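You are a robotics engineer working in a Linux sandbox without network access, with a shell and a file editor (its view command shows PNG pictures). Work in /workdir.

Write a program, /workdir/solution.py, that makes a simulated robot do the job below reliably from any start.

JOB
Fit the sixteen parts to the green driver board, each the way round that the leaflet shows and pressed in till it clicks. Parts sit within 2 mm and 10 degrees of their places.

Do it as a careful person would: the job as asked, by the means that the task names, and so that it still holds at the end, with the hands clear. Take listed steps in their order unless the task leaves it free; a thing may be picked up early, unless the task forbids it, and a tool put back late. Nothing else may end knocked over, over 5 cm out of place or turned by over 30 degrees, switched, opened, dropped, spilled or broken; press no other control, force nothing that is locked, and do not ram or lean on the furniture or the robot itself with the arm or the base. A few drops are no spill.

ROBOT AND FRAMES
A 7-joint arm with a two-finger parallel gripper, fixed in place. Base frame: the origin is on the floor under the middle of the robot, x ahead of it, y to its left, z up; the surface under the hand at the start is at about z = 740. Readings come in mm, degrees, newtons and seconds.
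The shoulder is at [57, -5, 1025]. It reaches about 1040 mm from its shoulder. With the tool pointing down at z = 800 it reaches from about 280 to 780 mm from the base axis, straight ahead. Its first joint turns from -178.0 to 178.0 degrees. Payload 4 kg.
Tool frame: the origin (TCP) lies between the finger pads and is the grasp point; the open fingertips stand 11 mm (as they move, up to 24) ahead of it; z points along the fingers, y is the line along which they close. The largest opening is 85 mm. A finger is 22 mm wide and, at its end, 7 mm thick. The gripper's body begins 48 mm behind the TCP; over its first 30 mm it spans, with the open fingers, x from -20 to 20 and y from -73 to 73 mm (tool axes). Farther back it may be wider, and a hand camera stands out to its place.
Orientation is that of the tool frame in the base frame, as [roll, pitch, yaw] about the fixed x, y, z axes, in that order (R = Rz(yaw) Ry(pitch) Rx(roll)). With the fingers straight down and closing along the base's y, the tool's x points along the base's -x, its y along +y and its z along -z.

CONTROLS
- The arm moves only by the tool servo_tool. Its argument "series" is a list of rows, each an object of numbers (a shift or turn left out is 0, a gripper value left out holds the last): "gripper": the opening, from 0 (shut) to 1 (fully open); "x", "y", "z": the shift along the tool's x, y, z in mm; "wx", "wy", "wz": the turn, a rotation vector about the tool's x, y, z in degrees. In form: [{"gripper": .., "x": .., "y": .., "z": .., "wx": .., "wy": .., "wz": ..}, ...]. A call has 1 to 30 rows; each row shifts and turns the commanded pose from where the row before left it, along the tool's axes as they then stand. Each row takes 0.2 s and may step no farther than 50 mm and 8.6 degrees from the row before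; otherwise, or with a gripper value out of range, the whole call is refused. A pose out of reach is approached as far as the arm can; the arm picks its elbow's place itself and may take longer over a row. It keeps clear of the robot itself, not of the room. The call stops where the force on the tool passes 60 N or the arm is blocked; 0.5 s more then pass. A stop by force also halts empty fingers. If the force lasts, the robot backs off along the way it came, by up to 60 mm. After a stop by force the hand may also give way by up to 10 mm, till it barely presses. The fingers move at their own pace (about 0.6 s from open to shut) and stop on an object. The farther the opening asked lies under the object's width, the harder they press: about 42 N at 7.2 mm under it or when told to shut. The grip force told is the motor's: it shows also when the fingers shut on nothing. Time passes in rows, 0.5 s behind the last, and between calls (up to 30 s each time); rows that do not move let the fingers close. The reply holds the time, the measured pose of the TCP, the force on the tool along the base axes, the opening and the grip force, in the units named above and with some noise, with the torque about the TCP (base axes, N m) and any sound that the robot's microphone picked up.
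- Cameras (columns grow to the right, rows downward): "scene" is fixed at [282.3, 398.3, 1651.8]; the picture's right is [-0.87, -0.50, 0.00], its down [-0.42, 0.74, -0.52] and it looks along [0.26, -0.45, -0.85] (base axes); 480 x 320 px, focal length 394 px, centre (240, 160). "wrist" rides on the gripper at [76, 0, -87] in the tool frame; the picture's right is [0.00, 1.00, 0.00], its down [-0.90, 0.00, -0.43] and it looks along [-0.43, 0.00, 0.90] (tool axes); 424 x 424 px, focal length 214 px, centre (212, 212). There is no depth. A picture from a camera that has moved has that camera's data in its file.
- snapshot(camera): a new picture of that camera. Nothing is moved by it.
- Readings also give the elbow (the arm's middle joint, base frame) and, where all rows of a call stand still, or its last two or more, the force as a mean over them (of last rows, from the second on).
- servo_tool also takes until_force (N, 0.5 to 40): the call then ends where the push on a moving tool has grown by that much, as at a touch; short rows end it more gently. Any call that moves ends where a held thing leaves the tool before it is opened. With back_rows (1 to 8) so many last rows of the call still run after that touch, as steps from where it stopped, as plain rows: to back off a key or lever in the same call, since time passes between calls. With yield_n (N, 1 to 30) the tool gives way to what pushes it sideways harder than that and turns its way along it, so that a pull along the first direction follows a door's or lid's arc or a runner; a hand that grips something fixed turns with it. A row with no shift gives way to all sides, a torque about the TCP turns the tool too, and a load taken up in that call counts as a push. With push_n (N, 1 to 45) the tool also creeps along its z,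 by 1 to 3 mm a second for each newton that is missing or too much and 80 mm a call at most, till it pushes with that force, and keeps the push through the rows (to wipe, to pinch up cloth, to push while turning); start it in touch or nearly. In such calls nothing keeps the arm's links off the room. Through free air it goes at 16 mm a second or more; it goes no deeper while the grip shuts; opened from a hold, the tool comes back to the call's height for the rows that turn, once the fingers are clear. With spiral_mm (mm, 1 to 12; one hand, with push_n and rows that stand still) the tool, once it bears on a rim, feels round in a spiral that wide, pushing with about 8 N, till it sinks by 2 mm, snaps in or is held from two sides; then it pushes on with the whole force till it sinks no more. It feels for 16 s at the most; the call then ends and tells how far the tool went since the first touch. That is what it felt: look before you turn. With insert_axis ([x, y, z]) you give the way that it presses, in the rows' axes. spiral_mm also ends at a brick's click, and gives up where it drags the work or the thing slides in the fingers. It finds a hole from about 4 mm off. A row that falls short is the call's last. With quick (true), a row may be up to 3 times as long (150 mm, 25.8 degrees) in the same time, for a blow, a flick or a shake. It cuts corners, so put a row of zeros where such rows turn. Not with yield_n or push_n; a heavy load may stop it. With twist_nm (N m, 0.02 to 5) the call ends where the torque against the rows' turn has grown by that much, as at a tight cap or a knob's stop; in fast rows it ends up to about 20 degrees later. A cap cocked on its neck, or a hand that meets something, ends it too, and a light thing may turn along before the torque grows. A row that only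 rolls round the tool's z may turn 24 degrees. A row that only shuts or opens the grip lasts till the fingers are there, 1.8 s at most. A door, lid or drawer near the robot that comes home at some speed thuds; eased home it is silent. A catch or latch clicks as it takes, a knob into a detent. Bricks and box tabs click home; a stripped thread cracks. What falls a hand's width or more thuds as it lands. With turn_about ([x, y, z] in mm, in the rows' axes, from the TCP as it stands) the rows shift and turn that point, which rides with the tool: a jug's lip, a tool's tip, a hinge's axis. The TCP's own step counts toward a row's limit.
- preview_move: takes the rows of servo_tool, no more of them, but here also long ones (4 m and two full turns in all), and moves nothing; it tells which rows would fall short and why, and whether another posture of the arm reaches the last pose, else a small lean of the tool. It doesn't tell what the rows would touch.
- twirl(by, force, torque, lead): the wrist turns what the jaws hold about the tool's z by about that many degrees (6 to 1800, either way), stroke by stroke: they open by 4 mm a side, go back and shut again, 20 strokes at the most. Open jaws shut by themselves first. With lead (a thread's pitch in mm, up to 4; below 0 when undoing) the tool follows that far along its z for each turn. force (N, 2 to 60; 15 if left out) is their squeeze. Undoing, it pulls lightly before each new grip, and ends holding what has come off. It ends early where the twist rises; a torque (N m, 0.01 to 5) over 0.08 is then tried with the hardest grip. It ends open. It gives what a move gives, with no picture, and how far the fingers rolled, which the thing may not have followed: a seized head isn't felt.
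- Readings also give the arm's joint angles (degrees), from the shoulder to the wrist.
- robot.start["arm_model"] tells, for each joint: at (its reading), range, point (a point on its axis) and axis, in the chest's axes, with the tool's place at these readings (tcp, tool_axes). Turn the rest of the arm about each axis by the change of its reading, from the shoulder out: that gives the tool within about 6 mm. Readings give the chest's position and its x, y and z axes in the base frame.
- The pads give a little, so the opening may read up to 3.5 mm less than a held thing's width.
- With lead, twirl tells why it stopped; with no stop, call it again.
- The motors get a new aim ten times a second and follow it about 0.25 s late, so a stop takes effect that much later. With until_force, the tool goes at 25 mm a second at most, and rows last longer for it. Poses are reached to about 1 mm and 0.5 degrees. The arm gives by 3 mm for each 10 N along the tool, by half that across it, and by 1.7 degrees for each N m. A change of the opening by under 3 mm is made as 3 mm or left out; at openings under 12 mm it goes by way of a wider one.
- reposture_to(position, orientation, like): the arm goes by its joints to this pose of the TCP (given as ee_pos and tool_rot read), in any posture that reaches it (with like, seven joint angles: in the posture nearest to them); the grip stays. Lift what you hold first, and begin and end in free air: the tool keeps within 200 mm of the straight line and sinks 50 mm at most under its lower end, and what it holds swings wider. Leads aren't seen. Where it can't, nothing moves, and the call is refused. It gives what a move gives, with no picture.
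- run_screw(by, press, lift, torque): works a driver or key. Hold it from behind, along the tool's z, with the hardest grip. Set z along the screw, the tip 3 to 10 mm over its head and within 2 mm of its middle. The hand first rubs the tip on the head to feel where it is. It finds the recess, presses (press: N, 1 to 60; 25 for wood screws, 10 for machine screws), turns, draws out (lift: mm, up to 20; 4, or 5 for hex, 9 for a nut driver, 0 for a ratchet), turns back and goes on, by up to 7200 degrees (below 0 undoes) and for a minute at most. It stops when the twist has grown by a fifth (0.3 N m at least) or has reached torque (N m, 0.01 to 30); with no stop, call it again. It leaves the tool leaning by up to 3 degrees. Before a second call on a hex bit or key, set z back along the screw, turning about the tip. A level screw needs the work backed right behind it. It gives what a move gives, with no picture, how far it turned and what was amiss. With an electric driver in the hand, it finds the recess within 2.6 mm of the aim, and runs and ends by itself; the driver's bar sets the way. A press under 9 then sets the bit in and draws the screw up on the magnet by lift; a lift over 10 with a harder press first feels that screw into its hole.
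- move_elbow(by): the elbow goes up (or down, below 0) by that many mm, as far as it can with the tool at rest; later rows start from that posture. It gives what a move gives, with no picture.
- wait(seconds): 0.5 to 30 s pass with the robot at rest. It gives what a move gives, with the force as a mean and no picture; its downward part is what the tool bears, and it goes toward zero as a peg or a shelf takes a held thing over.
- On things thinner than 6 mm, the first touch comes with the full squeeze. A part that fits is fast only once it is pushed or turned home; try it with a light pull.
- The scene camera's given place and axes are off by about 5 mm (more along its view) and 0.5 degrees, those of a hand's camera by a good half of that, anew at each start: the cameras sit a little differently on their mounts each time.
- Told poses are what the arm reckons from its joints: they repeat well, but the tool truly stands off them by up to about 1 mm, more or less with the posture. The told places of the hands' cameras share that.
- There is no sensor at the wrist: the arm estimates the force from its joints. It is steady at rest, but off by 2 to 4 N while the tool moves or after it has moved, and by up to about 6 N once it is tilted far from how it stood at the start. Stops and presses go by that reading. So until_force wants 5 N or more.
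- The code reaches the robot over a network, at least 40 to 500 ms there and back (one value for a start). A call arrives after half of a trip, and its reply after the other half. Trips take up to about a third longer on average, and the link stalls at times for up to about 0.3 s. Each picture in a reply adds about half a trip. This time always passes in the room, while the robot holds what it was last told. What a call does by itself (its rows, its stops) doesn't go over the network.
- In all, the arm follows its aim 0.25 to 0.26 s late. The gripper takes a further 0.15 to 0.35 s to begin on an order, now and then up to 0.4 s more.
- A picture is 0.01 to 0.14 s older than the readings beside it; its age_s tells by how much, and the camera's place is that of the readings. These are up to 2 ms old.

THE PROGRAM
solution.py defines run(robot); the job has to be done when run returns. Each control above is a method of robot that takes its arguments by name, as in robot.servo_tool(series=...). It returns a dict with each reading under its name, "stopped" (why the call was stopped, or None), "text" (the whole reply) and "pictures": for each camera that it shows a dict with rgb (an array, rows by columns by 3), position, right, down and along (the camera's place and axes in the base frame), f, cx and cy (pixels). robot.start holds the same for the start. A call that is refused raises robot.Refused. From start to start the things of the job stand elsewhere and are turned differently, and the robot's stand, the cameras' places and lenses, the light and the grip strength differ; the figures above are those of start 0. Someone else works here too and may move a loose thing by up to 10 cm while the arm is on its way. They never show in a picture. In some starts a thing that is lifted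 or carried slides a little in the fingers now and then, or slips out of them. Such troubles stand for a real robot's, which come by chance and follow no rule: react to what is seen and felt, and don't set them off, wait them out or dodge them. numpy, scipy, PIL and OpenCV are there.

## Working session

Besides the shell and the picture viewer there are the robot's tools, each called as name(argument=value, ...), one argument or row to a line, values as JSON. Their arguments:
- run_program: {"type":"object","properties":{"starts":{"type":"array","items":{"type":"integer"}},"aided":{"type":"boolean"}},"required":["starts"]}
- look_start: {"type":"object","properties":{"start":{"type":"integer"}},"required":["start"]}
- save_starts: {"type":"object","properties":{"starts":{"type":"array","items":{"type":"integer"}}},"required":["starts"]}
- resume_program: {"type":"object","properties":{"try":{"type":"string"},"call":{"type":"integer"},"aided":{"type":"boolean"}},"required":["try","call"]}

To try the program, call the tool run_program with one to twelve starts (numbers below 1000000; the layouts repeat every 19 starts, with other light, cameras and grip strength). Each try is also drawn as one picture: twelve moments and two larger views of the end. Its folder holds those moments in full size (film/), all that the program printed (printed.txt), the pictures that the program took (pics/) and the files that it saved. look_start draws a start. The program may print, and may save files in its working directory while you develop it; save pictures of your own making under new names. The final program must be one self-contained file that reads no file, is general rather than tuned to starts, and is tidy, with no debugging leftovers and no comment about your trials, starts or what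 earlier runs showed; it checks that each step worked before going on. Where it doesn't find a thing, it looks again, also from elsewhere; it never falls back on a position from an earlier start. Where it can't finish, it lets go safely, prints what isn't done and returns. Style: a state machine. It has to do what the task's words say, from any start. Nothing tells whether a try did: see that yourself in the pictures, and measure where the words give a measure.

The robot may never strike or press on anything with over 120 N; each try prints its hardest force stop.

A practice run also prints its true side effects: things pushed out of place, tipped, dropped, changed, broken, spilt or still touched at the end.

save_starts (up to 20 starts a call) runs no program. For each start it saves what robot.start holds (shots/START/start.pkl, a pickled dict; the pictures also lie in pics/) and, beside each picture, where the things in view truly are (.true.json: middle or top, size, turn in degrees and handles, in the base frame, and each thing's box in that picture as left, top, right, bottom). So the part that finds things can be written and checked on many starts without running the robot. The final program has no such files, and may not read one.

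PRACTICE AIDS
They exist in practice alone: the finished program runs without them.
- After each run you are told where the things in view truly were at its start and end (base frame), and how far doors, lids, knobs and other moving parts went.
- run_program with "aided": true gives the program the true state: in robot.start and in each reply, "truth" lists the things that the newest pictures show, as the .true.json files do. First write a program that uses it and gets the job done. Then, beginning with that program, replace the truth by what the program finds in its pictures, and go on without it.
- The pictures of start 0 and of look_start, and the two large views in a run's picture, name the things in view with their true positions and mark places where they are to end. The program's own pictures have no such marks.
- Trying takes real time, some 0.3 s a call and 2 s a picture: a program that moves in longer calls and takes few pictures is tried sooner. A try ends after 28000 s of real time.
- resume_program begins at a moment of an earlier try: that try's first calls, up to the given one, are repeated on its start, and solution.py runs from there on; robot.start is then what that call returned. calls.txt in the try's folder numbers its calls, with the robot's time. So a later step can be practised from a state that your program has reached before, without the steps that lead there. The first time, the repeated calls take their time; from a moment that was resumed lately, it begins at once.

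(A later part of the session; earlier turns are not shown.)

```bash
cd /workdir && cat src/j_job.py
```

```text
# --------------------------------------------------------------------------- the job

SURVEY = [(550, 0, (-330, -60, 210, 480)), (650, 15, (360, 100, -160, -380)), (770, 25, (-260, -30, 200, 430))]
SURVEY_SHIFTS = [(0, 0, 1000), (-45, 70, 965), (-70, -60, 980), (-130, 20, 955)]
BOARD_STEPS = (None, None, 2.2, 1.5, 1, 0.7, 0.7)
HOVER, PROBES = 4.5, [0, 1, -1, 0]
WIPE = np.array([(2.8, 0), (-2.8, 0), (0, 0), (0, 1.8), (0, -1.8), (0, 0)])
PICKS_PER_ROUND, ROUNDS = 12, 2
CLEAR = BOARD_TOP + 200


class Job:
    """A state machine: each state is a method that does one step, checks it and gives the next state."""

    def __init__(self, robot):
        self.arm = Arm(robot)
        self.board = self.ground = None
        self.loose, self.fitted, self.mirages = [], {}, []
        self.tries, self.surveys, self.round = collections.Counter(), 0, 1
        # The socket being filled, the part for it and the search for that part.
        self.socket = self.part = self.last_place = None
        self.searches, self.unsure = 0, False
        # The part's pose in the tool when it was gripped and now, and the plan for it.
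        self.gripped = self.hold = self.plan = self.twin = self.place = None
        self.width = 0
        # The board as it shows around the socket, its pose under the push, and the tries at this socket.
        self.local = self.tipped = None
        self.borne = self.misses = self.presses = 0

    # ---- what is known

    def bodies(self, without=None):
        """The shapes and poses of the sockets and of all parts but one."""
        return ([(s.shape, self.board @ s.mouth) for s in SOCKETS]
                + [(SHAPES[s.kind], self.board @ pose) for s, pose in self.fitted.items()]
                + [(p.shape, p.pose) for p in self.loose if p is not without])

    def obstacles(self, without=None):
        if self.ground is None:
            return Obstacles(Relief(np.full(Relief.SIZE, BOARD_TOP + 30, "f4")))
        return Obstacles(self.ground.relief.with_bodies([(BOARD_SHAPE, self.board)] + self.bodies(without)))

    def bedding(self):
        """The relief that loose parts rest on."""
        return self.ground.relief.with_bodies([(BOARD_SHAPE, self.board)] + self.bodies()[:len(SOCKETS) + len(self.fitted)])

    def evidences(self, views, without=None):
        bodies = self.bodies(without)
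        return [Evidence(view, self.ground, self.board, bodies) for view in views]

    def missing(self):
        return collections.Counter(s.kind for s in SOCKETS if s not in self.fitted) - collections.Counter(p.kind for p in self.loose)

    def is_over_board(self, place, margin=0):
        return (np.abs((self.board.inv() @ place)[:2]) < BOARD_SHAPE.hi[:2] + margin).all()

    def replace(self, old, new=None):
        self.loose = [p for p in self.loose if p is not old] + ([new] if new else [])
        if old is self.part:
            self.part = new

    def spot_missing(self, views):
        """Adds the parts that these views show and that are not known yet."""
        def is_new(part):
            return not any(map(part.overlaps, self.loose)) and not any(
                kind == part.kind and np.linalg.norm(place - part.middle) < 12 for kind, place in self.mirages)

        while self.missing() and (found := spot_parts(self.evidences(views), self.missing(), self.ground, self.bedding(), is_new)):
            self.loose += found

    def study(self, part, views):
        """Sightings, the best first, of a loose part from the views that show its place."""
        evidences = showing(self.evidences(views, part), part.middle, 6)
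        return locate(part.kind, evidences, part.pose, self.bedding(), self.bodies(part)) if evidences else []

    def spots(self, obstacles):
        return free_spots(self.ground, obstacles, self.arm.aim.t, [place for _, place in self.mirages])

    def refind_board(self, views):
        """Fits the board, which may have been pushed or have tipped, to new views. Tells whether it is there."""
        others = [(p.shape, p.pose) for p in self.loose]
        board, _, misfit = fit_board(views, self.board, BOARD_STEPS, self.fitted, others)
        if misfit < BOARD_MISFIT:
            self.board = board
        return misfit < BOARD_MISFIT

    def track_board(self, views, others=()):
        """Finds the board as it shows around the socket in new views. Tells whether it is still in its place."""
        others = [(p.shape, p.pose) for p in self.loose] + list(others)
        self.local, misfits = adjust_board(views, self.board, self.socket, self.fitted, others)
        moved = np.linalg.norm(self.local @ self.socket.mouth.t - self.board @ self.socket.mouth.t)
        return moved < 3.5 and (len(misfits) < 3 or np.median(misfits) < BOARD_MISFIT)

    def track_held(self, view, jarred=False):
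        """Follows the part in the fingers. Tells whether it is there."""
        if self.arm.is_empty:
            return False
        self.hold = in_hand(self.socket.kind, view, self.gripped, self.bodies(), jarred)
        return True

    def is_askew(self):
        """Whether the opening tells that the part is not held across the planned faces."""
        return not -3.2 < self.arm.gap - self.width < 2.2

    def sits_badly(self):
        """Whether a fuse, which has little hold between the pads, has slid in them or is jammed from corner to corner."""
        shape = SHAPES[self.socket.kind]
        moved = np.linalg.norm(self.hold @ shape.middle - self.gripped @ shape.middle)
        return moved > 2 + self.doubt() / 3 or self.arm.gap > 2 * shape.hi[0] + 0.9 + self.doubt() / 15

    def offset(self, pose, board):
        """A part's pose in the frame of the socket's mouth."""
        return (board @ Pose(self.twin, self.socket.mouth.t)).inv() @ pose

    # ---- looking

    def look_at(self, place, earlier=(), distance=110):
        """A view of a place from a new side, as a list; empty if the camera cannot get there."""
        obstacles = self.obstacles()
        pose = viewpoint(place, obstacles, self.arm.aim, earlier, distance)
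        return [self.arm.look()] if pose and self.arm.travel(pose, obstacles, gap=OPEN) else []

    def look_around(self, places, distance):
        views = []
        for place in places:
            views += self.look_at(place, views, distance)
        return views

    def look_over_board(self, count):
        return self.look_around([self.board @ (x, 0, 0) for x in np.linspace(-50, 50, count)], 160)

    def look_over_table(self):
        """Views of the whole table, from other places than the last time."""
        views, obstacles = [], self.obstacles()
        shift = np.array(SURVEY_SHIFTS[self.surveys % len(SURVEY_SHIFTS)])
        self.surveys += 1
        for x, lean, ys in SURVEY:
            for y in ys:
                axes = pointing_down(0, leaning(lean, 0))
                if self.arm.travel(Pose(axes, shift + (x, min(y, 480 - shift[1]), 0) - axes @ CAMERA_IN_TOOL.t), obstacles, gap=OPEN):
                    views.append(self.arm.look())
        return views

    # ---- states: finding things

    def survey(self):
        """Finds the tray, the leaflet, the board and the parts, and calibrates the camera's mount on the board."""
        views = self.look_over_table()
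        board, tray = spot_board(views), find_tray(views)
        leaflet = tray and find_leaflet(views, tray)
        if tray and not leaflet and self.tries["survey"] > 1:
            leaflet = tray @ BEHIND_TRAY
        if board and leaflet:
            self.board, self.ground = board, Ground(views, tray, leaflet)
            if near := self.look_over_board(5):
                board = fit_board(near, board, (None,), self.fitted)[0]
                self.board, self.arm.mount, misfit = fit_board(near + views, board, BOARD_STEPS, self.fitted, calibrate=True)
                if misfit < BOARD_MISFIT:
                    self.ground, self.loose = Ground(views, find_tray(views) or tray, leaflet), []
                    self.spot_missing(views + near)
                    return self.choose
        self.tries["survey"] += 1
        return self.survey if self.tries["survey"] < 5 else self.leave

    def choose(self):
        """Takes up the next empty socket in the leaflet's order, and a part for it."""
        waiting = [s for s in SOCKETS if s not in self.fitted and self.tries[s] < PICKS_PER_ROUND * self.round]
        if not waiting:
            return self.review
        if waiting[0] is not self.socket:
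            self.socket, self.searches = waiting[0], 0
        parts = [p for p in self.loose if p.kind == self.socket.kind]
        if not parts:
            return self.seek
        self.part = min(parts, key=lambda p: (not self.is_over_board(p.middle),
                                              np.linalg.norm(p.middle - self.arm.aim.t) + 300 * self.doubt() * RANDOM.random()))
        return self.inspect

    def doubt(self):
        """How much chance is let into the plans, so that what has failed is not done again the same way."""
        return min(1.5 * self.tries["failures", self.socket], 6)

    def failed(self, state):
        self.tries["failures", self.socket] += 1
        return state

    def seek(self):
        """Looks for a part that is not where it was: first around its last place, then all over the table."""
        self.searches += 1
        if self.last_place is not None:
            places = [self.last_place + turn(bearing * Z) @ X * 45 for bearing in (0, 120, 240)]
            views = self.look_around(places, 190) + (self.look_over_board(3) if self.is_over_board(self.last_place, 50) else [])
            self.last_place = None
        elif self.searches < 8:
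            views = self.look_over_table() + self.look_over_board(4)
            if not self.refind_board(views):
                return self.survey
            self.loose = [p for p in self.loose if (near := showing(self.evidences(views, p), p.middle, 3))
                          and Sighting(p.kind, p.pose, None, 0.17, near, None).support > 0]
        else:
            self.tries[self.socket] = PICKS_PER_ROUND * self.round
            return self.choose
        self.spot_missing(views)
        return self.seek if self.searches == 1 and self.missing()[self.socket.kind] else self.choose

    def inspect(self):
        """Looks at the part from several sides until it is sure how it lies, and at its neighbours with it."""
        if self.tries[self.socket] >= PICKS_PER_ROUND * self.round:
            return self.choose
        views, sightings = self.look_at(self.part.middle), None
        for count in range(2, 7):
            views += self.look_at(self.part.middle, views)
            found = self.study(self.part, views)
            if not found or not found[0].is_real():
                if found and found[0].support > 0 and count < 4:
                    continue
                return self.dismiss(views)
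            self.replace(self.part, found[0])
            if sightings is None:
                self.study_neighbours(views)
            sightings = found
            fits = self.part.misfit < (0.45 if self.part.kind in MODULE_TOPS else 0.27)
            if count > 2 and fits and lead(sightings) > 0.145 - 0.015 * count:
                break
        self.unsure = lead(sightings) < 0.07 and self.part.kind != "capacitor" and self.tries["unsure", self.socket] < 2
        self.tries["unsure", self.socket] += self.unsure
        self.mirages = [m for m in self.mirages if m[0] != self.part.kind]
        return self.pick

    def study_neighbours(self, views):
        self.spot_missing(views)
        for other in [p for p in self.loose if p is not self.part and np.linalg.norm(p.middle - self.part.middle) < 65]:
            if (seen := self.study(other, views)) and not seen[0].overlaps(self.part):
                self.replace(other, seen[0] if seen[0].is_real() else None)

    def dismiss(self, views):
        """Notes that the part is not where it seemed to be."""
        self.mirages.append((self.part.kind, self.part.middle))
        self.last_place = self.part.middle
        self.replace(self.part)
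        self.spot_missing(views)
        self.tries[self.socket] += 0.5
        return self.choose

    # ---- states: handling a part

    def pick(self):
        """Chooses a grasp, checks the part's place from just above it, and takes it."""
        self.tries[self.socket] += 1
        arm, part, obstacles = self.arm, self.part, self.obstacles(self.part)
        sunk = np.clip(self.bedding().clearance(part.pose @ part.shape.tips), -2, 2)
        part.pose = part.pose.shifted(-sunk * Z)
        self.plan = Plan(self.socket, self.board, obstacles)
        choice, rough = self.plan.first_grasp(part.pose, obstacles, self.doubt()), False
        if choice is None or self.tries["failures", self.socket] % 4 == 3:
            choice, rough = rough_grasp(part, obstacles, self.doubt()), True
            if choice is None or self.tries["failures", self.socket] % 4 == 2:
                return self.drag
            self.failed(None)
        _, grasp, self.width, slack = choice
        tool = part.pose @ grasp
        fingers = tool @ hand_points(self.width, slack)[0]
        gap, away = obstacles.fine.clearance(fingers), unit(Z - tool.R[2, 1] * tool.R[:, 1])
        height = max((part.pose @ part.shape.tips)[:, 2].max() - fingers[:, 2].min() + 6, 14)
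        if not arm.travel(tool.shifted(height * away), self.obstacles(), gap=self.width + 2 * slack):
            return self.failed(self.inspect)

        view, expected = arm.look(), part.pose.shifted(sunk * Z)
        prior = (expected, information(Pose(t=part.middle), expected.t, (0.5, 0.5, 0.35), (0.8, 0.8, 1)))
        fit = refine(part.kind, [view], expected, self.bodies(part), prior=prior, wary=True)
        seen = Sighting(part.kind, *fit, self.evidences([view], part), None)
        if seen.support < 0.15 * part.support and not seen.is_real() or np.linalg.norm(seen.middle - part.middle) > 4:
            return self.failed(self.inspect)

        tool = seen.pose @ grasp
        arm.reach(tool.shifted(height * away), rest=0)
        reached = arm.reach(tool.shifted(3 * away), rest=0)
        feels_ground = gap < (3 if part.kind in FUSES else 1)
        if reached and not arm.reach(tool.shifted(-(gap + 2.5) * feels_ground * away), 0.7):
            arm.shift(0.3 * away)
        if reached:
            tool = arm.measured()
            arm.grip(self.width)
        gripped = reached and not arm.is_empty
        if not gripped:
            arm.open(self.width + 2 * slack)
        arm.shift(8 * away, 4, rest=0)
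        arm.shift(24 * Z, rest=2)
        if not gripped:
            return self.failed(self.inspect)
        self.replace(part)
        self.last_place = part.middle
        hold = tool.inv() @ seen.pose
        hold = Pose(swing(hold.R @ grasp.R[:, 1], Y) @ hold.R, hold @ part.shape.middle) @ Pose(t=-part.shape.middle)
        self.hold = self.gripped = hold.shifted(-(hold @ grasp.t)[1] * Y)
< truncated lines 298-314 >
...ts in the fingers, and decides whether it can go in like that."""
        if not self.track_held(self.arm.look()):
            return self.lost
        if self.socket.kind in FUSES and self.sits_badly():
            return self.failed(self.put_aside)
        obstacles = self.obstacles()
        costs = self.plan.entries(self.hold, self.width, obstacles, twins(self.socket.kind))
        cost, self.twin = costs.min(), twins(self.socket.kind)[costs.argmin()]
        if cost >= REGRASP or self.unsure:
            other, self.place = self.plan.staging(self.hold, self.width, self.spots(obstacles), obstacles, self.doubt())
            if other < cost + 50 * self.unsure:
                self.tries["stagings", self.socket] += 1
                return self.stage if self.tries["stagings", self.socket] < 4 else self.failed(self.stage)
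        self.misses = 0
        return self.carry if np.isfinite(cost) else self.failed(self.put_aside)

    def load(self):
        return self.hold @ lattice(SHAPES[self.socket.kind].solids, 5)

    def stage(self):
        """Sets the part down on another side, or turned, for a better grasp."""
        arm = self.arm
        if not arm.travel((self.place @ self.hold.inv()).shifted(14 * Z), self.obstacles(), self.load()):
            return self.failed(self.put_aside)
        view = arm.look()
        if not self.track_held(view):
            return self.lost
        return self.set_down(self.place @ self.hold.inv(), view)

    def put_aside(self):
        """Sets the part down as it hangs, on free ground."""
        arm, obstacles = self.arm, self.obstacles()
        if not arm.is_empty:
            tool = setting_down(arm.aim, self.load(), self.spots(obstacles), self.width, obstacles)
            if arm.travel(tool.shifted(16 * Z), obstacles, self.load()):
                return self.set_down(tool, arm.look())
            self.tries["stuck"] += 1
            if not arm.is_empty:
                return self.put_aside if self.tries["stuck"] < 12 else self.leave
        return self.lost

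    def set_down(self, tool, view):
        """Lowers the part until it touches the ground near this tool pose, and lets go of it."""
        arm, kind = self.arm, self.socket.kind
        if arm.reach(tool.shifted(4 * Z), rest=0):
            arm.reach(tool.shifted(-4 * Z), 0.7)
        if arm.is_empty:
            return self.lost
        pose = arm.measured() @ self.hold
        arm.open(max(self.width, arm.gap) + 2 * WIDE)
        arm.withdraw(35 * unit(Z - tool.R[2, 1] * tool.R[:, 1]))
        self.part = Sighting(kind, pose, None, 0.17, self.evidences([view]), None)
        self.loose.append(self.part)
        self.hold = None
        return self.inspect

    def lost(self):
        """The part has left the fingers: it is looked for below them."""
        print(f"The {self.socket.kind} has left the fingers.")
        self.hold, self.last_place, self.searches = None, np.array([*(self.arm.aim @ (0, 0, 20))[:2], FOAM]), 0
        self.mirages = []
        self.arm.shift(max(BOARD_TOP + 85 - self.arm.aim.t[2], 0) * Z)
        return self.seek

    # ---- states: fitting a part

    def over_socket(self, height, probe=0):
        """The tool pose that holds the part this high over its socket. A probe moves it in the way in which its hold is least sure."""
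        place = self.local @ Pose(self.twin, self.socket.mouth.t + height * Z)
        if self.socket.kind == "capacitor":
            return place @ Pose(turn(math.copysign(12, turn_of(self.gripped.R.T @ self.hold.R)[2]) * probe * Z)) @ self.hold.inv()
        tool = place @ self.hold.inv()
        return tool.shifted(1.8 * probe * np.cross(place.R[:, 2], tool.R[:, 1]))

    def socket_axes(self):
        """The directions along and across the socket."""
        return self.local.R.T[np.argsort(-self.socket.shape.hi[:2])]

    def observe(self):
        """Follows the held part and the board in a new view. Gives the state to go to if one of them is gone."""
        view = self.arm.look()
        if not self.track_held(view, self.misses > 0):
            return self.lost
        if self.is_askew():
            self.arm.shift(25 * Z)
            return self.failed(self.put_aside)
        if not self.track_board([view], [(SHAPES[self.socket.kind], view.tool @ self.hold)]):
            self.arm.shift(25 * Z)
            return self.failed(self.resurvey)
        return None

    def resurvey(self):
        """Frees the hand and finds the board anew."""
        if self.hold:
            self.put_aside()
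        return self.choose if self.refind_board(self.look_over_board(4)) else self.survey

    def carry(self):
        """Brings the part over its socket."""
        self.local = self.board
        if not self.arm.travel(self.over_socket(30), self.obstacles(), self.load()):
            return self.lost if self.arm.is_empty else self.failed(self.put_aside)
        return self.observe() or self.align

    def align(self):
        """Steers the pins over the socket's mouth by what the camera sees of both."""
        arm, probe = self.arm, PROBES[self.misses]
        for _ in range(4):
            if not np.isfinite(self.plan.entries(self.hold, self.width, self.obstacles(), [self.twin])[0]):
                arm.shift(25 * Z)
                return self.failed(self.put_aside)
            arm.reach(self.over_socket(HOVER, probe), 5, rest=2)
            if trouble := self.observe():
                return trouble
            goal = self.over_socket(HOVER, probe)
            if np.linalg.norm(goal.t - arm.measured().t) < 2 and goal.angle_to(arm.measured()) < 2:
                break
        if arm.measured().t[2] > goal.t[2] + 3:
            return self.failed(self.unblock)
        arm.trim(goal, self.hold.t)
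        return self.insert

    def unblock(self):
        """Something is in the way at the socket: frees the hand and goes to see what it is."""
        self.arm.withdraw(25 * Z)
        self.put_aside()
        self.arm.clicked, self.presses = False, 0
        return self.verify if not self.hold and self.look_at(self.board @ self.socket.mouth.t) else self.recover

    def bear(self, force, rest, wipe=()):
        """Pushes towards the socket with this force. It makes up for the arm's give, and goes along where the board tips."""
        arm, mouth = self.arm, self.socket.mouth.t
        board = pressed(self.local, mouth, force, self.ground.relief)
        down = -board.R[:, 2]
        sinking = (board @ mouth - self.tipped @ mouth) @ down
        goal = (board @ self.tipped.inv() @ arm.aim).shifted((self.borne - force) * arm.give() - sinking * down)
        arm.push(down, force, rest, [goal, *(goal.shifted(step @ self.socket_axes()) for step in wipe)])
        self.tipped, self.borne = board, force

    def pins(self):
        """Where the held part's pins are in the frame of the socket's mouth, by the deeper of the two reckonings of the hold."""
        now, first = (self.offset(self.arm.measured() @ hold, self.tipped).t for hold in (self.hold, self.gripped))
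        return np.array([*now[:2], min(now[2], first[2])])

    def insert(self):
        """Wipes the pins into the socket's mouth under a light push, then pushes harder until they click, stick or slip aside."""
        arm, slipped = self.arm, False
        arm.shift((1.5 - HOVER) * self.local.R[:, 2], 1.5, rest=0)
        if arm.is_empty:
            return self.lost
        self.tipped, self.borne, arm.clicked = self.local, 0, False
        self.bear(5, 8)
        if self.pins()[2] > -3.5 and not arm.is_empty:
            self.bear(11, 3, WIPE * (0.7 if self.socket.kind in FUSES else 1))
        entered = self.pins()
        for force, least_depth in ((17, -math.inf), (24, -math.inf), (31, 2.5)):
            if not (arm.clicked or slipped or arm.is_empty) and -self.pins()[2] > least_depth:
                self.bear(force, 10)
                slipped = np.linalg.norm((self.pins() - entered)[:2]) > 2
        stands_alone = -self.pins()[2] > 3.5 - 0.25 * self.misses and not slipped and self.socket.kind not in FUSES
        if not arm.is_empty:
            self.bear(7, 8)
        if arm.clicked and self.pins()[2] < 3.5 or stands_alone and not arm.is_empty:
            return self.release
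        if arm.is_empty:
            return self.lost
        self.misses += 1
        arm.withdraw(14 * Z)
        return self.observe() or self.align if self.misses < len(PROBES) and not slipped else self.failed(self.put_aside)

    def release(self):
        """Lets go of the part in its socket."""
        arm = self.arm
        arm.open(arm.gap + 3.5)
        arm.withdraw(self.local.R[:, 2] * (SHAPES[self.socket.kind].hi[2] + 12))
        self.hold, self.presses = None, 0
        return self.verify

    def verify(self):
        """Checks the board's place. A part that has clicked is fitted; any other is looked at: it stands proud or has fallen over."""
        arm, socket, kind = self.arm, self.socket, self.socket.kind
        arm.open(45)
        views = [arm.look()]
        clicked, arm.clicked = arm.clicked, False
        pose = Pose(self.twin, socket.home.t if clicked else socket.mouth.t - 3 * Z)
        if clicked:
            self.fitted[socket] = pose
        if self.track_board(views, [(SHAPES[kind], self.board @ pose)] * (not clicked)):
            self.board = slid(self.board, self.local, socket.mouth.t)
        elif not self.refind_board(self.look_over_board(4)):
            return self.survey
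        if clicked:
            return self.choose
        pose = self.board @ pose
        prior = (pose, information(pose, pose.t, (0.7, 0.7, 2), (6, 6, 2)))
        self.part = Sighting(kind, *refine(kind, views, pose, self.bodies(), prior=prior), self.evidences(views), None)
        if self.part.misfit > 0.4 or not self.stands_in_socket(self.part) or self.presses > 1:
            for _ in range(2):
                views += self.look_at(self.part.middle, views)
            if (found := self.study(self.part, views)) and found[0].is_real():
                self.part = found[0]
                if not self.stands_in_socket(self.part):
                    self.presses = math.inf
                elif self.presses and self.offset(self.part.pose, self.board).t[2] < socket.home.t[2] + 0.7:
                    return self.settle
        if self.presses < 3:
            return self.press
        self.loose.append(self.part)
        return self.failed(self.inspect)

    def stands_in_socket(self, part):
        offset = min((self.offset(part.pose @ Pose(twin), self.board) for twin in twins(part.kind)), key=Pose().angle_to)
        return np.linalg.norm(offset.t[:2]) < 2.2 and offset.t[2] < 0.5 and offset.angle_to(Pose()) < 11

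    def press(self):
        """Feels with the shut fingertips how high the part stands and, if it is in its socket, presses it home."""
        arm, socket, up = self.arm, self.socket, self.board.R[:, 2]
        top = socket.home.t + self.twin @ MODULE_TOPS.get(socket.kind, (0, 0, SHAPES[socket.kind].hi[2]))
        cost, tool = poking(self.board @ top, self.obstacles(), arm.aim.R)
        self.presses += 1
        self.loose.append(self.part)
        ready = np.isfinite(cost) and arm.travel(tool.shifted(14 * up), self.obstacles(), gap=0, margin=6)
        self.loose.pop()
        if not ready:
            return self.verify

        def height():
            return (self.tipped.inv() @ (arm.measured() @ (tool.inv() @ (self.board @ top))) - top)[2]

        self.local, self.tipped, self.borne, home = self.board, self.board, 0, False
        arm.reach(tool.shifted(1 * up), 3)
        self.bear(6, 8)
        if -2.5 < height() < 5.5:
            for force in (22, 28 + 4 * self.presses):
                if not arm.clicked:
                    self.bear(force, 12)
            home = self.presses > 1 and height() < 0.8
        else:
            self.presses = math.inf
        self.bear(3, 6)
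        arm.withdraw(40 * up)
        return self.settle if home else self.verify

    def settle(self):
        """The part is as deep as it goes, so there is no click to wait for."""
        if not self.tries["reviewed", self.socket]:
            print(f"The {self.socket.kind} is as deep as it goes, but no click was heard.")
        self.fitted[self.socket] = Pose(self.twin, self.socket.home.t)
        return self.choose

    # ---- states: ending

    def review(self):
        """Looks the board over, feels for parts that do not show or may have popped out, and goes back to empty sockets."""
        views = self.look_over_board(4)
        if views and self.refind_board(views):
            for socket in self.fitted:
                shaken = any(np.linalg.norm(place - self.board @ socket.mouth.t) < 55 for place in self.arm.pops)
                if not self.tries["reviewed", socket] and (shaken or looks_empty(views, self.board, socket, self.fitted)):
                    self.tries["reviewed", socket] += 1
                    pose = self.fitted.pop(socket)
                    self.socket, self.twin, self.presses = socket, pose.R, 1
                    self.part = Sighting(socket.kind, self.board @ pose, None, 0.17, self.evidences(views[:1]), None)
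                    return self.press
        self.round += 1
        return self.choose if len(self.fitted) < len(SOCKETS) and self.round <= ROUNDS else self.leave

    def recover(self):
        """After a call that was refused or a step that could not be worked out: takes the hand up and frees it."""
        self.tries["broken off"] += 1
        self.arm.withdraw(30 * Z)
        if self.tries["broken off"] > 8:
            return self.leave
        if self.hold:
            return self.put_aside
        return self.choose if self.ground else self.survey

    def leave(self):
        """Lowers what is still held until it touches, lets go and takes the open hand up, clear of everything."""
        arm = self.arm
        if self.hold and not arm.is_empty:
            arm.shift(min(TABLE - arm.aim.t[2], 0) * Z, 4, until_force=TOUCH)
            arm.open(arm.gap + 2 * WIDE)
        arm.shift(max(CLEAR - arm.aim.t[2], 0) * Z)
        arm.open(OPEN)
        if self.board:
            arm.travel(Pose(pointing_down(yaw_and_lean(arm.aim.R)[0]), (*self.board.t[:2], CLEAR)), self.obstacles())
        return self.report

    def report(self):
        """Tells what is not done."""
        left = [s.kind for s in SOCKETS if s not in self.fitted]
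        print("Not fitted: " + ", ".join(left) + "." if left else "All sixteen parts are fitted.")


def run(robot):
    """Runs the job's states until there is no next one."""
    job = Job(robot)
    state = job.survey
    while state:
        try:
            state = state()
        except (robot.Refused, ArithmeticError, LookupError, ValueError) as trouble:
            print(f"The step {state.__name__} was broken off: {trouble}")
            state = {job.recover: job.leave, job.leave: job.report}.get(state, job.recover)
```

```bash
cd /workdir && sed -n 295,318p src/j_job.py; ls runs/034_start104; head -c 3000 runs/034_start104/calls.txt; ls runs/034_start104/pics | head; cat runs/034_start104/pics/005_wrist.json
```

```text
        hold = tool.inv() @ seen.pose
        hold = Pose(swing(hold.R @ grasp.R[:, 1], Y) @ hold.R, hold @ part.shape.middle) @ Pose(t=-part.shape.middle)
        self.hold = self.gripped = hold.shifted(-(hold @ grasp.t)[1] * Y)
        return self.put_aside if rough or self.is_askew() else self.weigh

    def drag(self):
        """Slides a part that cannot be gripped to a better place, with a fingertip on its top."""
        arm, part = self.arm, self.part
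        if choice := dragging(part, self.board, self.ground, self.obstacles(part), self.doubt()):
            _, tool, gap, shift = choice
            if arm.travel(tool.shifted(40 * Z), self.obstacles(), gap=gap):
                arm.reach(tool.shifted(4 * Z), 5, rest=0)
                arm.push(-Z, 5, 10)
                arm.follow([arm.aim.shifted(shift)], 3, push_n=5, insert_axis=(arm.aim.R.T @ -Z).tolist())
                arm.withdraw(45 * Z)
                part.pose, part.middle = part.pose.shifted(shift * 0.7), part.middle + shift * 0.7
        return self.failed(self.inspect)

    def weigh(self):
        """Sees how the part sits in the fingers, and decides whether it can go in like that."""
        if not self.track_held(self.arm.look()):
            return self.lost
        if self.socket.kind in FUSES and self.sits_badly():
            return self.failed(self.put_aside)
calls.txt
film
film.png
pics
printed.txt
solution.py
1 0.1 s preview_move
2 6.9 s servo_tool
3 8.2 s servo_tool
4 8.4 s snapshot
5 8.8 s preview_move
6 12.1 s servo_tool
7 12.3 s snapshot
8 12.6 s preview_move
9 15.9 s servo_tool
10 16.1 s snapshot
11 16.5 s preview_move
12 19.8 s servo_tool
13 20.0 s snapshot
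14 20.3 s preview_move
15 22.9 s servo_tool
16 23.1 s snapshot
17 23.4 s snapshot
18 23.7 s preview_move
19 27.0 s servo_tool
20 27.3 s snapshot
21 27.6 s preview_move
22 31.0 s servo_tool
23 31.2 s snapshot
24 31.6 s preview_move
25 34.5 s servo_tool
26 34.7 s snapshot
27 35.0 s preview_move
28 37.7 s servo_tool
29 37.9 s snapshot
30 38.2 s preview_move
31 41.4 s servo_tool
32 41.8 s snapshot
33 42.1 s preview_move
34 45.3 s servo_tool
35 45.5 s snapshot
36 45.9 s preview_move
37 49.0 s servo_tool
38 49.3 s snapshot
39 49.6 s snapshot
40 51.4 s preview_move
41 54.9 s servo_tool
42 55.1 s snapshot
43 55.5 s preview_move
44 57.7 s servo_tool
45 57.9 s snapshot
46 58.3 s preview_move
47 60.8 s servo_tool
48 61.0 s snapshot
49 61.3 s preview_move
50 64.3 s servo_tool
51 64.5 s snapshot
52 64.8 s preview_move
53 68.8 s servo_tool
54 69.0 s snapshot
55 81.7 s preview_move
56 84.6 s servo_tool
57 84.9 s snapshot
58 85.3 s preview_move
59 92.0 s servo_tool
60 96.9 s servo_tool
61 97.1 s snapshot
62 100.0 s preview_move
63 106.7 s servo_tool
64 112.3 s servo_tool
65 112.5 s snapshot
66 114.6 s preview_move
67 120.9 s servo_tool
68 121.1 s snapshot
69 123.7 s preview_move
70 125.8 s servo_tool
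71 126.0 s snapshot
72 128.7 s preview_move
73 130.8 s servo_tool
74 131.1 s snapshot
75 131.4 s snapshot
76 135.2 s preview_move
77 137.7 s servo_tool
78 137.9 s snapshot
79 138.3 s snapshot
80 139.5 s servo_tool
81 141.2 s servo_tool
82 143.1 s servo_tool
83 144.4 s servo_tool
84 146.0 s servo_tool
85 147.1 s servo_tool
86 148.7 s servo_tool
87 148.9 s snapshot
88 149.3 s preview_move
89 150.3 s servo_tool
90 152.0 s wait
91 153.7 s servo_tool
92 154.0 s preview_move
93 155.5 s servo_tool
94 155.8 s snapshot
95 156.1 s preview_move
96 158.4 s servo_tool
97 158.7 s snapshot
98 159.0 s preview_move
99 164.1 s servo_tool
100 164.3 s snapshot
101 165.5 s preview_move
102 168.2 s servo_tool
103 168.5 s snapshot
104 168.8 s preview_move
105 175.5 s servo_tool
106 179.9 s servo_tool
107 180.1 s snapshot
108 180.4 s snapshot
109 182.5 s preview_move
110 189.2 s servo_tool
111 194.1 s servo_tool
112 194.4 s snapshot
113 196.4 s preview_move
114 202.4 s servo_tool
115 202.6 s snapshot
116 205.1 s preview_move
117 207.4 s servo_tool
118 207.7 s snapshot
119 210.5 s preview_move
120 212.6 s servo_tool
121 212.8 s snapshot
122 213.2 s snapshot
123 217.0 s preview_move
124 222.3 s servo_tool
125 222.5 s snapshot
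126 223.7 s servo_tool
127 225.4 s servo_tool
128 228.1 s servo_tool
129 229.5 s servo_tool
130 230.8 s servo_tool
131 232.0 s servo_tool
132 233.5 s servo_tool
133 233.8 s preview_move
134 237.8 s servo_tool
135 238.0 s snapshot
136 238.3 s snapshot
137 239.8 s servo_tool
138 242.9 s servo_tool
139 244.3 s servo_to000_scene.json
000_scene.png
000_wrist.json
000_wrist.png
005_wrist.json
005_wrist.png
009_wrist.json
009_wrist.png
012_wrist.json
012_wrist.png
{"position": [551.0, -328.9, 1000.2], "right": [0.0038, -1.0, 0.0028], "down": [-0.9009, -0.0023, 0.4339], "along": [-0.4339, -0.0041, -0.9009], "f": 214.4, "cx": 212.0, "cy": 212.0, "age_s": 0.03}
```

```bash
cd /workdir && cat src/g_parts.py
```

```text
# --------------------------------------------------------------------------- finding the parts

TONE_LOW, TONE_STEP, TONE_BINS = np.float32([2.6, -1.4, -1.8]), np.float32([0.1, 0.05, 0.05]), (32, 64, 64)
RANDOM = np.random.default_rng(0)

# The regions that a view falls into, and the colours that each can have.
ON_TABLE, IN_ROOM, ON_TRAY, ON_FOAM, ON_BASE, ON_PCB, ON_LABEL = range(7)
PCB, MAT, WOOD, CLOTH = (64, 124, 82), (98, 98, 98), (200, 160, 108), (45, 120, 175)
REGION_COLOURS = [[MAT, WOOD], [MAT, WOOD, CLOTH], [(160, 176, 188)], [(230, 168, 172)], [(95, 96, 100), COLOURS["black"]],
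                  [PCB, *(COLOURS[name] for name in ("white", "metal", "grey", "black", "gold"))],
                  [(200, 190, 160), (120, 114, 98), (70, 68, 62)]]
# Clusters of deviations from the board's green in brightness, paleness and hue: its tracks and shadows, and a plug's top and sides.
PCB_CLUSTERS = [(0.52, (0, 0, 0), (0.04, 0.035, 0.013)), (0.13, (0.11, -0.075, 0.01), (0.07, 0.06, 0.015)),
                (0.27, (-0.08, 0, 0), (0.12, 0.085, 0.024))]
PLUG_CLUSTERS = [(0.6, (0.25, -0.07, -0.095), (0.22, 0.11, 0.035)), (0.3, (-0.42, -0.23, -0.135), (0.3, 0.14, 0.04))]


def tone_bins(tone):
    cell = np.clip(((tone - TONE_LOW) / TONE_STEP).astype("i4"), 0, np.subtract(TONE_BINS, 1))
    return (cell[..., 0] * TONE_BINS[1] + cell[..., 1]) * TONE_BINS[2] + cell[..., 2]


def tone_counts(bins, sigma):
    counts = np.bincount(bins.ravel(), minlength=math.prod(TONE_BINS)).astype("f4")
    return ndimage.gaussian_filter(counts.reshape(TONE_BINS), sigma, truncate=3).ravel()


@functools.cache
def tone_spread(colour):
    """How often a colour shows in each tone: under shade, glare, colour cast and blur with its neighbours."""
    rng, count = np.random.default_rng(0), 60000
    lit = colour * np.exp(rng.normal(-0.03, 0.3, (count, 1)) + rng.normal(0, 0.045, (count, 3)))
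    glare = rng.uniform(0, 1, (count, 1)) * rng.choice([20, 130, 220], (count, 1), p=[0.67, 0.25, 0.08])
    rgb = (lit ** 2.2 + glare ** 2.2) ** (1 / 2.2)
    share = rng.uniform(0, 0.4, (count, 1)) * (rng.random((count, 1)) < 0.25)
    rgb += share * (rng.uniform(20, 200, (count, 1)) * np.exp(rng.normal(0, 0.15, (count, 3))) - rgb)
    return tone_counts(tone_bins(tones(np.clip(rgb + rng.normal(0, 2, (count, 3)), 0, 255))), (0.8, 1.2, 1.2)) / count


def plain_areas(view, pixels):
    """The pixels of smooth areas that are larger than any part."""
    tone = blur(tones(view.rgb), 1)
    slope = sum(cv2.Sobel(tone, cv2.CV_32F, dx, dy, ksize=1, scale=0.5) ** 2 for dx, dy in ((1, 0), (0, 1))).sum(2)
    smooth = slope < max(0.03 ** 2, 5 * np.median(slope))
    _, labels = cv2.connectedComponents(cv2.erode(smooth.astype("u1"), np.ones((3, 3), "u1")), connectivity=4)
    depth = (view.camera.t[2] - TRAY) / np.maximum(-view.rays(pixels)[..., 2], 0.3)
    areas = np.bincount(labels.ravel(), ((depth / view.f) ** 2).ravel())
    return grow((labels > 0) & (areas > 1800)[labels], 1)


def surroundings(tone, region, plain):
    """For each pixel: the tone of the nearest plain ground, how far that can be trusted, and how much brighter than usual it shows."""
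    core = ~grow(~plain, 3) & np.isin(region, (ON_TABLE, ON_TRAY, ON_FOAM))
    if not core.any():
        return tone, 0, 0
    distance, nearest = ndimage.distance_transform_edt(~core, return_indices=True)
    local = (blur(tone * core[..., None], 4) / (blur(core.astype("f4"), 4)[..., None] + 1e-6))[tuple(nearest)]
    trust = np.clip(2 - distance / 30, 0, 1).astype("f4") * (region == region[tuple(nearest)])
    wooden = (region == ON_TABLE) & (local[..., 1] - local[..., 2] > 0.36)
    usual = np.where(wooden, tones(WOOD)[0], tones([colours[0] for colours in REGION_COLOURS])[region, 0])
    return local, trust, trust * np.clip(local[..., 0] - usual, -0.5, 0.7)


def board_tone(view, bare):
    """For each pixel, the tone that the board's green has around it, from the pixels where it is expected to be bare."""
    size = int(35 * view.f / max(view.camera.t[2] - BOARD_TOP, 70)) | 1
    bare = (bare & is_green(tones(blur(view.rgb, 0.8)) - (0, 0.08, 0.06)))[..., None].astype("f4")
    sums = np.dstack([view.rgb * bare, bare])
    sums = cv2.blur(sums, (size, size)) + 0.01 * cv2.blur(sums, (3 * size, 3 * size)) + np.float32([*PCB, 1]) * 1e-4
    return tones(cv2.medianBlur(np.where(bare, view.rgb, sums[..., :3] / sums[..., 3:]).clip(0, 255).astype("u1"), size))


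def density(deviation, clusters):
    """How often, for each bin of tones, these deviations from the board's green occur in a mixture of clusters."""
    deviation = deviation - np.float32(0.42 * Z) * deviation[..., 1:2]
    return sum(share * TONE_STEP.prod() / (15.75 * math.prod(spread))
               * np.exp(-(((deviation - np.float32(mean)) / np.float32(spread)) ** 2).sum(-1) / 2) for share, mean, spread in clusters)


class Evidence:
    """For each pixel of a view and each material, the log odds that it shows that material rather than what should be there.

    The odds are kept as levels of one byte.
    """

    ZERO, SCALE = 128, 50

    def __init__(self, view, ground, board, bodies):
        self.view, whole = view, (0, 0, *view.size)
        tone = tones(view.rgb)
        bins = tone_bins(tone)
        pixels = np.dstack(np.meshgrid(*(np.arange(n) + 0.5 for n in view.size)))
        region = np.where(ground.is_open(view.on_level(pixels, TABLE + 5)) & (view.rays(pixels)[..., 2] < 0), ON_TABLE, IN_ROOM)
        for shape, pose, numbers in ((TRAY_SHAPE, ground.tray, (ON_TRAY, ON_FOAM)), (LABEL_SHAPE, ground.tray, (ON_LABEL, ON_LABEL)),
                                     (BOARD_SHAPE, board, (ON_BASE, ON_PCB))):
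            label = shape.draw(view, pose, whole)[0]
            region = np.where(label < 0, region, np.where(label < FACES, *numbers))
        known, nearest = np.full(bins.shape, -1), np.full(bins.shape, np.inf, "f4")
        for shape, pose in bodies:
            if window := shape.window(view, pose, 1):
                crop = np.s_[window[1]:window[3], window[0]:window[2]]
                label, depth = shape.draw(view, pose, window)
                known[crop] = np.where(depth < nearest[crop], shape.material[label], known[crop])
                nearest[crop] = np.minimum(nearest[crop], depth)
        self.blind, self.hidden_from = grow(np.isfinite(view.fingers), 2), (nearest + 2).astype("f2")
        plain, on_board = plain_areas(view, pixels) & ~self.blind, np.isin(region, (ON_BASE, ON_PCB))
        pcb = board_tone(view, (region == ON_PCB) & ~grow(known >= 0, 2) & ~self.blind)

        expected = 0
        for number, colours in enumerate(REGION_COLOURS):
            spread = np.mean([tone_spread(colour) for colour in colours], 0)
            chosen = bins[(region == number) & ~self.blind & (known < 0) & (plain | (number in (IN_ROOM, ON_BASE)))]
            if len(chosen) > 200 and number != ON_PCB:
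                spread = 0.1 * spread + 0.9 * (tone_counts(chosen, (1.2, 0.8, 0.8)) + 1500 * spread) / (len(chosen) + 1500)
            spread = 0.15 * spread[bins] + density(tone - pcb, PCB_CLUSTERS) if number == ON_PCB else spread[bins]
            expected = expected + blur((region == number).astype("f4"), 2) * spread
        local, trust, gain = surroundings(tone, region, plain)
        deviation = (tone - local) / np.float32([0.11, 0.05, 0.05])
        expected = expected + 0.7 * trust * (0.058 * np.exp(-(deviation ** 2).sum(2) / 2) - expected)

        light, green = pcb[..., 0] - tones(PCB)[0], MATERIALS.index("green")
        lit, shaded = (tone_bins(tone - np.multiply.outer(by, X.astype("f4")))
                       for by in (np.where(on_board, light + 0.45, gain), on_board * (light - 0.2)))
        likely = np.array([0.6 * tone_spread(colour)[lit] + 0.4 * tone_spread(colour)[shaded] for colour in COLOURS.values()])
        likely[green, on_board] = 0.3 * likely[green, on_board] + 0.7 * density((tone - pcb)[on_board], PLUG_CLUSTERS)
        for number in np.unique(known[known >= 0]):
            expected = np.maximum(expected, likely[number] * grow(known == number, 1))
        anything = likely.mean(0) + 1e-9
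        odds = np.log((0.87 * likely + (0.03 * anything + 0.1 * expected)) / (0.9 * expected + 0.1 * anything))

        # A colour that the board's sockets and base share with a part does not speak against that part.
        likely[green] = 0
        odds[:, on_board] = np.maximum(odds[:, on_board], np.minimum(np.log(likely[:, on_board] / 5e-5 + 0.01), 0))
        odds = np.minimum(odds, np.where(plain & ~on_board, np.float32(0), np.float32(2.3)))
        odds[:, self.blind] = 0
        odds[:, [0, -1]] = odds[:, :, [0, -1]] = 0
        self.levels, self.softened = (odds * self.SCALE + (self.ZERO + 0.5)).astype("u1"), {}

    def soft(self, sigma):
        if sigma not in self.softened:
            self.softened[sigma] = np.array([blur(levels, sigma) for levels in self.levels])
        return self.softened[sigma]

    @classmethod
    def odds(cls, levels):
        return (levels - np.float32(cls.ZERO)) / cls.SCALE


def sphere(count):
    z, bearing = 1 - (2 * np.arange(count) + 1) / count, np.arange(count) * math.pi * (3 - math.sqrt(5))
    return np.c_[np.sqrt(1 - z * z) * np.cos(bearing), np.sqrt(1 - z * z) * np.sin(bearing), z]


SIGHT_LINES, SKIN_POINTS = sphere(200), 360


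@functools.cache
def skin(kind):
    """For each line of sight: points on the part's visible surface, their materials and the area that they cover."""
    shape, points, materials, areas = SHAPES[kind], [], [], []
    for line in SIGHT_LINES:
        lens = Lens(Pose(swing(Z, -line), shape.middle + 300 * line), 300 * 28 / shape.radius, (56, 56))
        label, depth = shape.draw(lens, Pose(), (0, 0, 56, 56))
        rows, columns = np.nonzero(label >= 0)
        chosen = (np.arange(SKIN_POINTS) * 0.618034 % 1 * len(rows)).astype(int)
        areas.append(len(rows) * (shape.radius / 28) ** 2)
        rows, columns = rows[chosen], columns[chosen]
        points.append(lens.camera.t + lens.rays(np.c_[columns, rows] + 0.5) * depth[rows, columns, None] - shape.middle)
        materials.append(shape.material[label[rows, columns]])
    return np.array(points, "f4").transpose(0, 2, 1), np.array(materials, "i4"), np.array(areas)


def support(kind, evidences, axes, middles, sigma, count):
    """The log odds, times mm^2 and as a mean over the views, for the part with these axes and middles."""
    points, materials, areas = skin(kind)
    totals = []
    for evidence in evidences:
        view = evidence.view
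        line = (np.einsum("nij,ni->nj", axes, view.camera.t - middles) @ SIGHT_LINES.T).argmax(1)
        q = (view.camera.R.T @ axes).astype("f4") @ points[line, :, :count]
        q += ((middles - view.camera.t) @ view.camera.R).astype("f4")[..., None]
        scale = np.float32(view.f) / np.maximum(q[:, 2], 1)
        u, v = (np.clip((q[:, i] * scale + np.float32(view.centre[i])).astype("i4"), 0, view.size[i] - 1) for i in (0, 1))
        pixels = v * view.size[0] + u
        levels = evidence.soft(sigma).take(materials[line, :count] * evidence.blind.size + pixels)
        levels[q[:, 2] > evidence.hidden_from.take(pixels)] = evidence.ZERO
        totals.append(evidence.odds(levels.mean(1)) * areas[line])
    return np.average(np.sort(totals, 0), 0, [0.4] + [1] * (len(totals) - 1))


@functools.cache
def rests(kind):
    """The directions, in the part's frame, that can point down while it rests on a level ground."""
    shape, downs = SHAPES[kind], []
    for plane in sorted(shape.hull.equations, key=lambda e: -(e[:3] @ shape.middle + e[3])):
        foot = shape.middle - (plane[:3] @ shape.middle + plane[3]) * plane[:3]
        if (shape.hull.equations @ np.append(foot, 1)).max() < 0.6 and all(angle_between(plane[:3], d) > 30 for d in downs):
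            downs.append(plane[:3])
    return np.array(downs)


CUBE_TURNS = Rotation.create_group("O").as_matrix()
BARREL_TURNS = [turn(roll * Z) @ flip for roll in range(0, 360, 30) for flip in (np.eye(3), turn(180 * X))]

# The stages of a climb: poses kept, step in mm and in degrees, blur of the evidence, points on the part.
ROUGH_CLIMB = ((200, 4, 6, 2.5, 40), (50, 3, 9, 2.5, 55), (24, 2, 8, 1.2, 89), (12, 1.2, 5, 1.2, 89))
FINE_CLIMB = ((99, 1.2, 4, 1.2, 89), (28, 0.8, 4, 0.6, 144), (20, 0.4, 2, 0.6, 144))


def strain(kind, axes, middles, relief):
    """The share of their support that poses lose by floating, sinking in or not resting on a face."""
    if relief is None:
        return np.zeros(len(axes))
    shape = SHAPES[kind]
    tips = (shape.tips - shape.middle) @ axes.transpose(0, 2, 1) + middles[:, None]
    floor = relief.under(tips)
    level = np.ptp(floor, axis=1) < 1
    gap = np.abs((tips[..., 2] - floor).min(1))
    lean = np.degrees(np.arccos(np.minimum(-axes[:, 2] @ rests(kind).T, 1).max(1)))
    if kind == "capacitor":
        lean = np.minimum(lean, np.degrees(np.arcsin(np.minimum(np.abs(axes[:, 2, 2]), 1))))
    cores = middles + axes @ (weight_middle(kind) - shape.middle)
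    buried = np.clip(relief.under(cores) - cores[:, 2], 0, 6)
    floating = np.where(level, 0.02, 0.008) * np.clip(gap - 0.7, 0, 5)
    return floating + np.where(level, 0.008, 0.001) * np.clip(lean - 1, 0, 15) + 0.25 * buried


def climb(kind, evidences, relief, axes, middles, stages):
    """Random hill climbing on many poses at once. Gives the distinct ones, the best first, with their scores."""
    for parents, shift, angle, sigma, count in stages:
        axes, middles = axes[:parents], middles[:parents]
        for _ in range(2):
            children = 5 + 150 // len(axes)
            noise = RANDOM.normal(size=(len(axes), children, 6)) * (np.arange(children) > 0)[:, None]
            noise[:, ::2, 2:5] *= 0.2
            turns = Rotation.from_rotvec(noise[..., 3:].reshape(-1, 3) * angle, degrees=True).as_matrix()
            tried_axes = turns @ np.repeat(axes, children, 0)
            tried_middles = (middles[:, None] + noise[..., :3] * shift).reshape(-1, 3)
            scores = support(kind, evidences, tried_axes, tried_middles, sigma, count)
            scores -= np.maximum(scores, skin(kind)[2].mean()) * strain(kind, tried_axes, tried_middles, relief)
            best = scores.reshape(-1, children).argmax(1) + children * np.arange(len(axes))
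            best = best[np.argsort(-scores[best])]
            axes, middles, scores = tried_axes[best], tried_middles[best], scores[best]
        likeness = np.max([np.einsum("aij,bij->ab", axes, axes @ twin) for twin in twins(kind)], 0)
        alike = np.triu(likeness > 1 + 2 * math.cos(math.radians(14)), 1).any(0)
        axes, middles, scores = axes[~alike], middles[~alike], scores[~alike]
    return axes, middles, scores


def settled(kind, axes, middles, relief):
    """The middles at which parts with these axes touch the relief."""
    tips = (SHAPES[kind].tips - SHAPES[kind].middle) @ axes.transpose(0, 2, 1) + middles[:, None]
    return middles - np.clip(relief.clearance(tips), -30, 30)[:, None] * Z


def search(kind, evidences, place, relief):
    """Likely axes and middles of this kind of part near a place, the best first, with their scores."""
    axes = np.array([turn(yaw * Z) @ swing(down, -Z) for down in rests(kind) for yaw in range(0, 360, 24)])
    middles = settled(kind, axes, np.tile(place, (len(axes), 1)), relief)
    return climb(kind, evidences, relief, axes, middles, ROUGH_CLIMB)


def locate(kind, evidences, earlier, relief, others):
    """Searches around a part's earlier pose, tries the best poses every way round and fits them. Gives sightings, the best first."""
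    shape, views = SHAPES[kind], [evidence.view for evidence in evidences]
    axes, middles, _ = search(kind, evidences, earlier @ shape.middle, relief)
    axes, middles = np.vstack([axes, earlier.R[None]]), np.vstack([middles, earlier @ shape.middle])
    turns = BARREL_TURNS if kind == "capacitor" else CUBE_TURNS
    turned, core = (axes[:2, None] @ turns).reshape(-1, 3, 3), weight_middle(kind)
    places = np.repeat(middles[:2] + axes[:2] @ (core - shape.middle), len(turns), 0) - turned @ (core - shape.middle)
    axes, middles = np.vstack([axes, turned]), np.vstack([middles, (places + settled(kind, turned, places, relief)) / 2])
    axes, middles, scores = climb(kind, evidences, relief, axes, middles, FINE_CLIMB)
    area = skin(kind)[2].mean()
    poses = [Pose(R, t - R @ shape.middle) for R, t, score in zip(axes, middles, scores)
             if score >= scores[0] - 0.2 * max(scores[0], area)]

    def fitted(poses, softs, known=()):
        new = [Sighting(kind, *refine(kind, views, pose, others, softs), evidences, relief) for pose in poses]
        sightings = sorted([*known, *new], key=lambda s: -s.rating)
        return [s for i, s in enumerate(sightings) if not any(s.matches(other) for other in sightings[:i])]

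    faint = scores[0] < 0.5 * area
    sightings = fitted([earlier, *poses[:20 if faint else 9]], (2.6, 2, 1.6, 1.1, 0.8)[0 if faint else 2:])
    for _ in range(2):
        best = sightings[0]
        flips = [best.pose @ Pose(turn(180 * axis), core) @ Pose(t=-core) for axis in (X, Y, Z)]
        sightings = fitted(flips, (1.6, 1.1, 0.8), sightings)
        if sightings[0].matches(best):
            break
    return fitted([s.pose for s in sightings[:3]], (1.4, 1.0, 0.8, 0.7, 0.7))


class Sighting:
    """A part as the pictures show it: its pose, how well that is known and how well it fits."""

    def __init__(self, kind, pose, information, misfit, evidences, relief):
        self.kind, self.pose, self.information, self.misfit = kind, pose, information, misfit
        self.shape, self.middle, self.views = SHAPES[kind], pose @ SHAPES[kind].middle, [e.view for e in evidences]
        self.support = float(support(kind, evidences, pose.R[None], self.middle[None], 0.6, SKIN_POINTS)[0])
        self.scale = max(self.support, skin(kind)[2].mean())
        unrest = strain(kind, pose.R[None], self.middle[None], relief)[0]
        self.rating = self.support + self.scale * (math.log(0.2 / (misfit + 0.03)) / 4 - unrest / 2)

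    def stands_out(self):
        """The share of the part's pixels whose colours are rare in its surroundings."""
        shares = [0.0]
        for view in self.views:
            if window := self.shape.window(view, self.pose, 9):
                crop = np.s_[window[1]:window[3], window[0]:window[2]]
                body, clear = self.shape.draw(view, self.pose, window)[0] >= 0, np.isinf(view.fingers[crop])
                tone = tones(blur(view.rgb[crop], 0.7)) / np.float32([0.14, 0.07, 0.07])
                inner, outer = (tone[mask & clear][::3] for mask in (body, grow(body, 8) & ~grow(body, 3)))
                if min(len(inner), len(outer)) > 10:
                    shares.append(((spatial.distance.cdist(inner, outer) < 1).mean(1) < 0.04).mean())
        return sum(shares) / max(len(shares) - 1, 1)

    def is_real(self):
        misfit, strength = 1 if self.information is None else self.misfit, self.support / skin(self.kind)[2].mean()
        needed = [rarity for most, least, rarity in ((0.25, -0.3, 0.8), (0.3, 0.03, 0.28), (math.inf, 0.1, 0.42))
                  if misfit < most and strength > least]
        return bool(needed) and self.stands_out() > min(needed)

    def overlaps(self, other):
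        return any((a.shape.hull.equations @ np.append(a.pose.inv() @ b.middle, 1)).max() < 2
                   for a, b in ((self, other), (other, self)))

    def matches(self, other, angle=14):
        return min(self.pose.angle_to(other.pose @ Pose(twin)) for twin in twins(self.kind)) < angle


def refine(kind, views, pose, others=(), softs=(1.6, 1.2, 0.9, 0.7, 0.7), prior=None, wary=False):
    """Fits the part's faces to the views. Gives the pose, its information matrix and the misfit.

    prior is a pose and its information matrix, for twists about that pose's origin.
    """
    for soft in softs:
        matrix, vector, misfits = np.diag([0.3] * 3 + [60.0] * 3), np.zeros(6), []
        if prior:
            matrix = matrix + prior[1]
            vector += prior[1] @ twist_to(pose, prior[0])
        for view in views:
            if patch := patch_of(view, SHAPES[kind], pose, others, soft, stiffness=1 + 3 * soft ** 2):
                a, b = patch.equations(wary)
                matrix, vector = matrix + a, vector + b
                misfits.append(patch.misfit)
        pose = pose.nudged(np.linalg.solve(matrix, vector))
    return pose, matrix, float(np.mean(misfits or [9]))


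def lead(sightings):
    """By what share the best sighting beats the next one that lies another way round."""
    best = sightings[0]
    return min([(best.rating - s.rating) / best.scale for s in sightings if not s.matches(best, 25)], default=1)


def in_hand(kind, view, hold, others, jarred):
    """How a part that was gripped at hold sits between the pads now. It may have slid down, or have been jarred by a push."""
    tool, pose = view.tool, view.tool @ hold
    shift, angle = (0.6, 4) if jarred else (0.3, 1.2)
    spread = np.linalg.inv(information(tool @ Pose(t=(0, 0, pad_tip(view.gap) - 4)), pose.t, (shift, 0.3, shift), (1, angle, 1)))
    sliding = np.r_[1.2 * (Z - tool.R[2, 1] * tool.R[:, 1]), 0, 0, 0]
    rolling = lever(pose @ SHAPES[kind].middle, pose.t) @ np.r_[0, 0, 0, pose.R[:, 2]] * 0.15 * (kind == "capacitor")
    prior = (pose, np.linalg.inv(spread + np.outer(sliding, sliding) + np.outer(rolling, rolling)))
    return tool.inv() @ refine(kind, [view], pose, others, (1.6, 1.2, 0.9, 0.7, 0.7, 0.7), prior, wary=True)[0]


@functools.cache
def main_materials(kind):
    shares = np.bincount(skin(kind)[1].ravel()) / skin(kind)[1].size
    return np.nonzero(shares > 0.1)[0]


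def showing(evidences, place, count):
    """The nearest views that show this place."""
    found = []
    for evidence in evidences:
        uv, depth = evidence.view.project(place)
        if depth > 40 and ((uv > 8) & (uv + 8 < evidence.view.size)).all() and not evidence.blind[int(uv[1]), int(uv[0])]:
            found.append((np.linalg.norm(place - evidence.view.camera.t), evidence))
    return [evidence for _, evidence in sorted(found, key=lambda f: f[0])[:count]]


def spot_parts(evidences, wanted, ground, relief, is_new):
    """Rough sightings of the wanted kinds of part (a count for each) that are not yet explained in the views."""
    field = np.dstack([FIELD, relief.under(FIELD) + 6])
    projections = [evidence.view.project(field) for evidence in evidences]
    weights = [sample((~e.blind).astype("f4"), uv) * (depth > 40) * (200 / np.maximum(depth, 150)) ** 3
               for e, (uv, depth) in zip(evidences, projections)]
    options = []
    for kind, count in wanted.items():
        odds = sum(weight * sample(blur(e.odds(e.levels[main_materials(kind)].max(0)), 2.5), uv)
                   for e, (uv, _), weight in zip(evidences, projections, weights))
        odds = np.where(ground.open & (sum(weights) > 0.05), odds / (sum(weights) + 0.05), -9).astype("f4")
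        peaks = np.argwhere((odds == cv2.dilate(odds, np.ones((7, 7), "u1"))) & (odds > -0.7))
        for cell in sorted(map(tuple, peaks), key=lambda cell: -odds[cell])[:count + 5]:
            if near := showing(evidences, field[cell], 3):
                axes, middles, _ = search(kind, near, field[cell], relief)
                options.append(Sighting(kind, Pose(axes[0], middles[0] - axes[0] @ SHAPES[kind].middle), None, 0.17, near, relief))
    found = []
    for option in sorted(options, key=lambda s: -s.support):
        room = sum(s.kind == option.kind for s in found) < wanted[option.kind]
        if room and is_new(option) and not any(map(option.overlaps, found)) and option.is_real():
            found.append(option)
    return found
```

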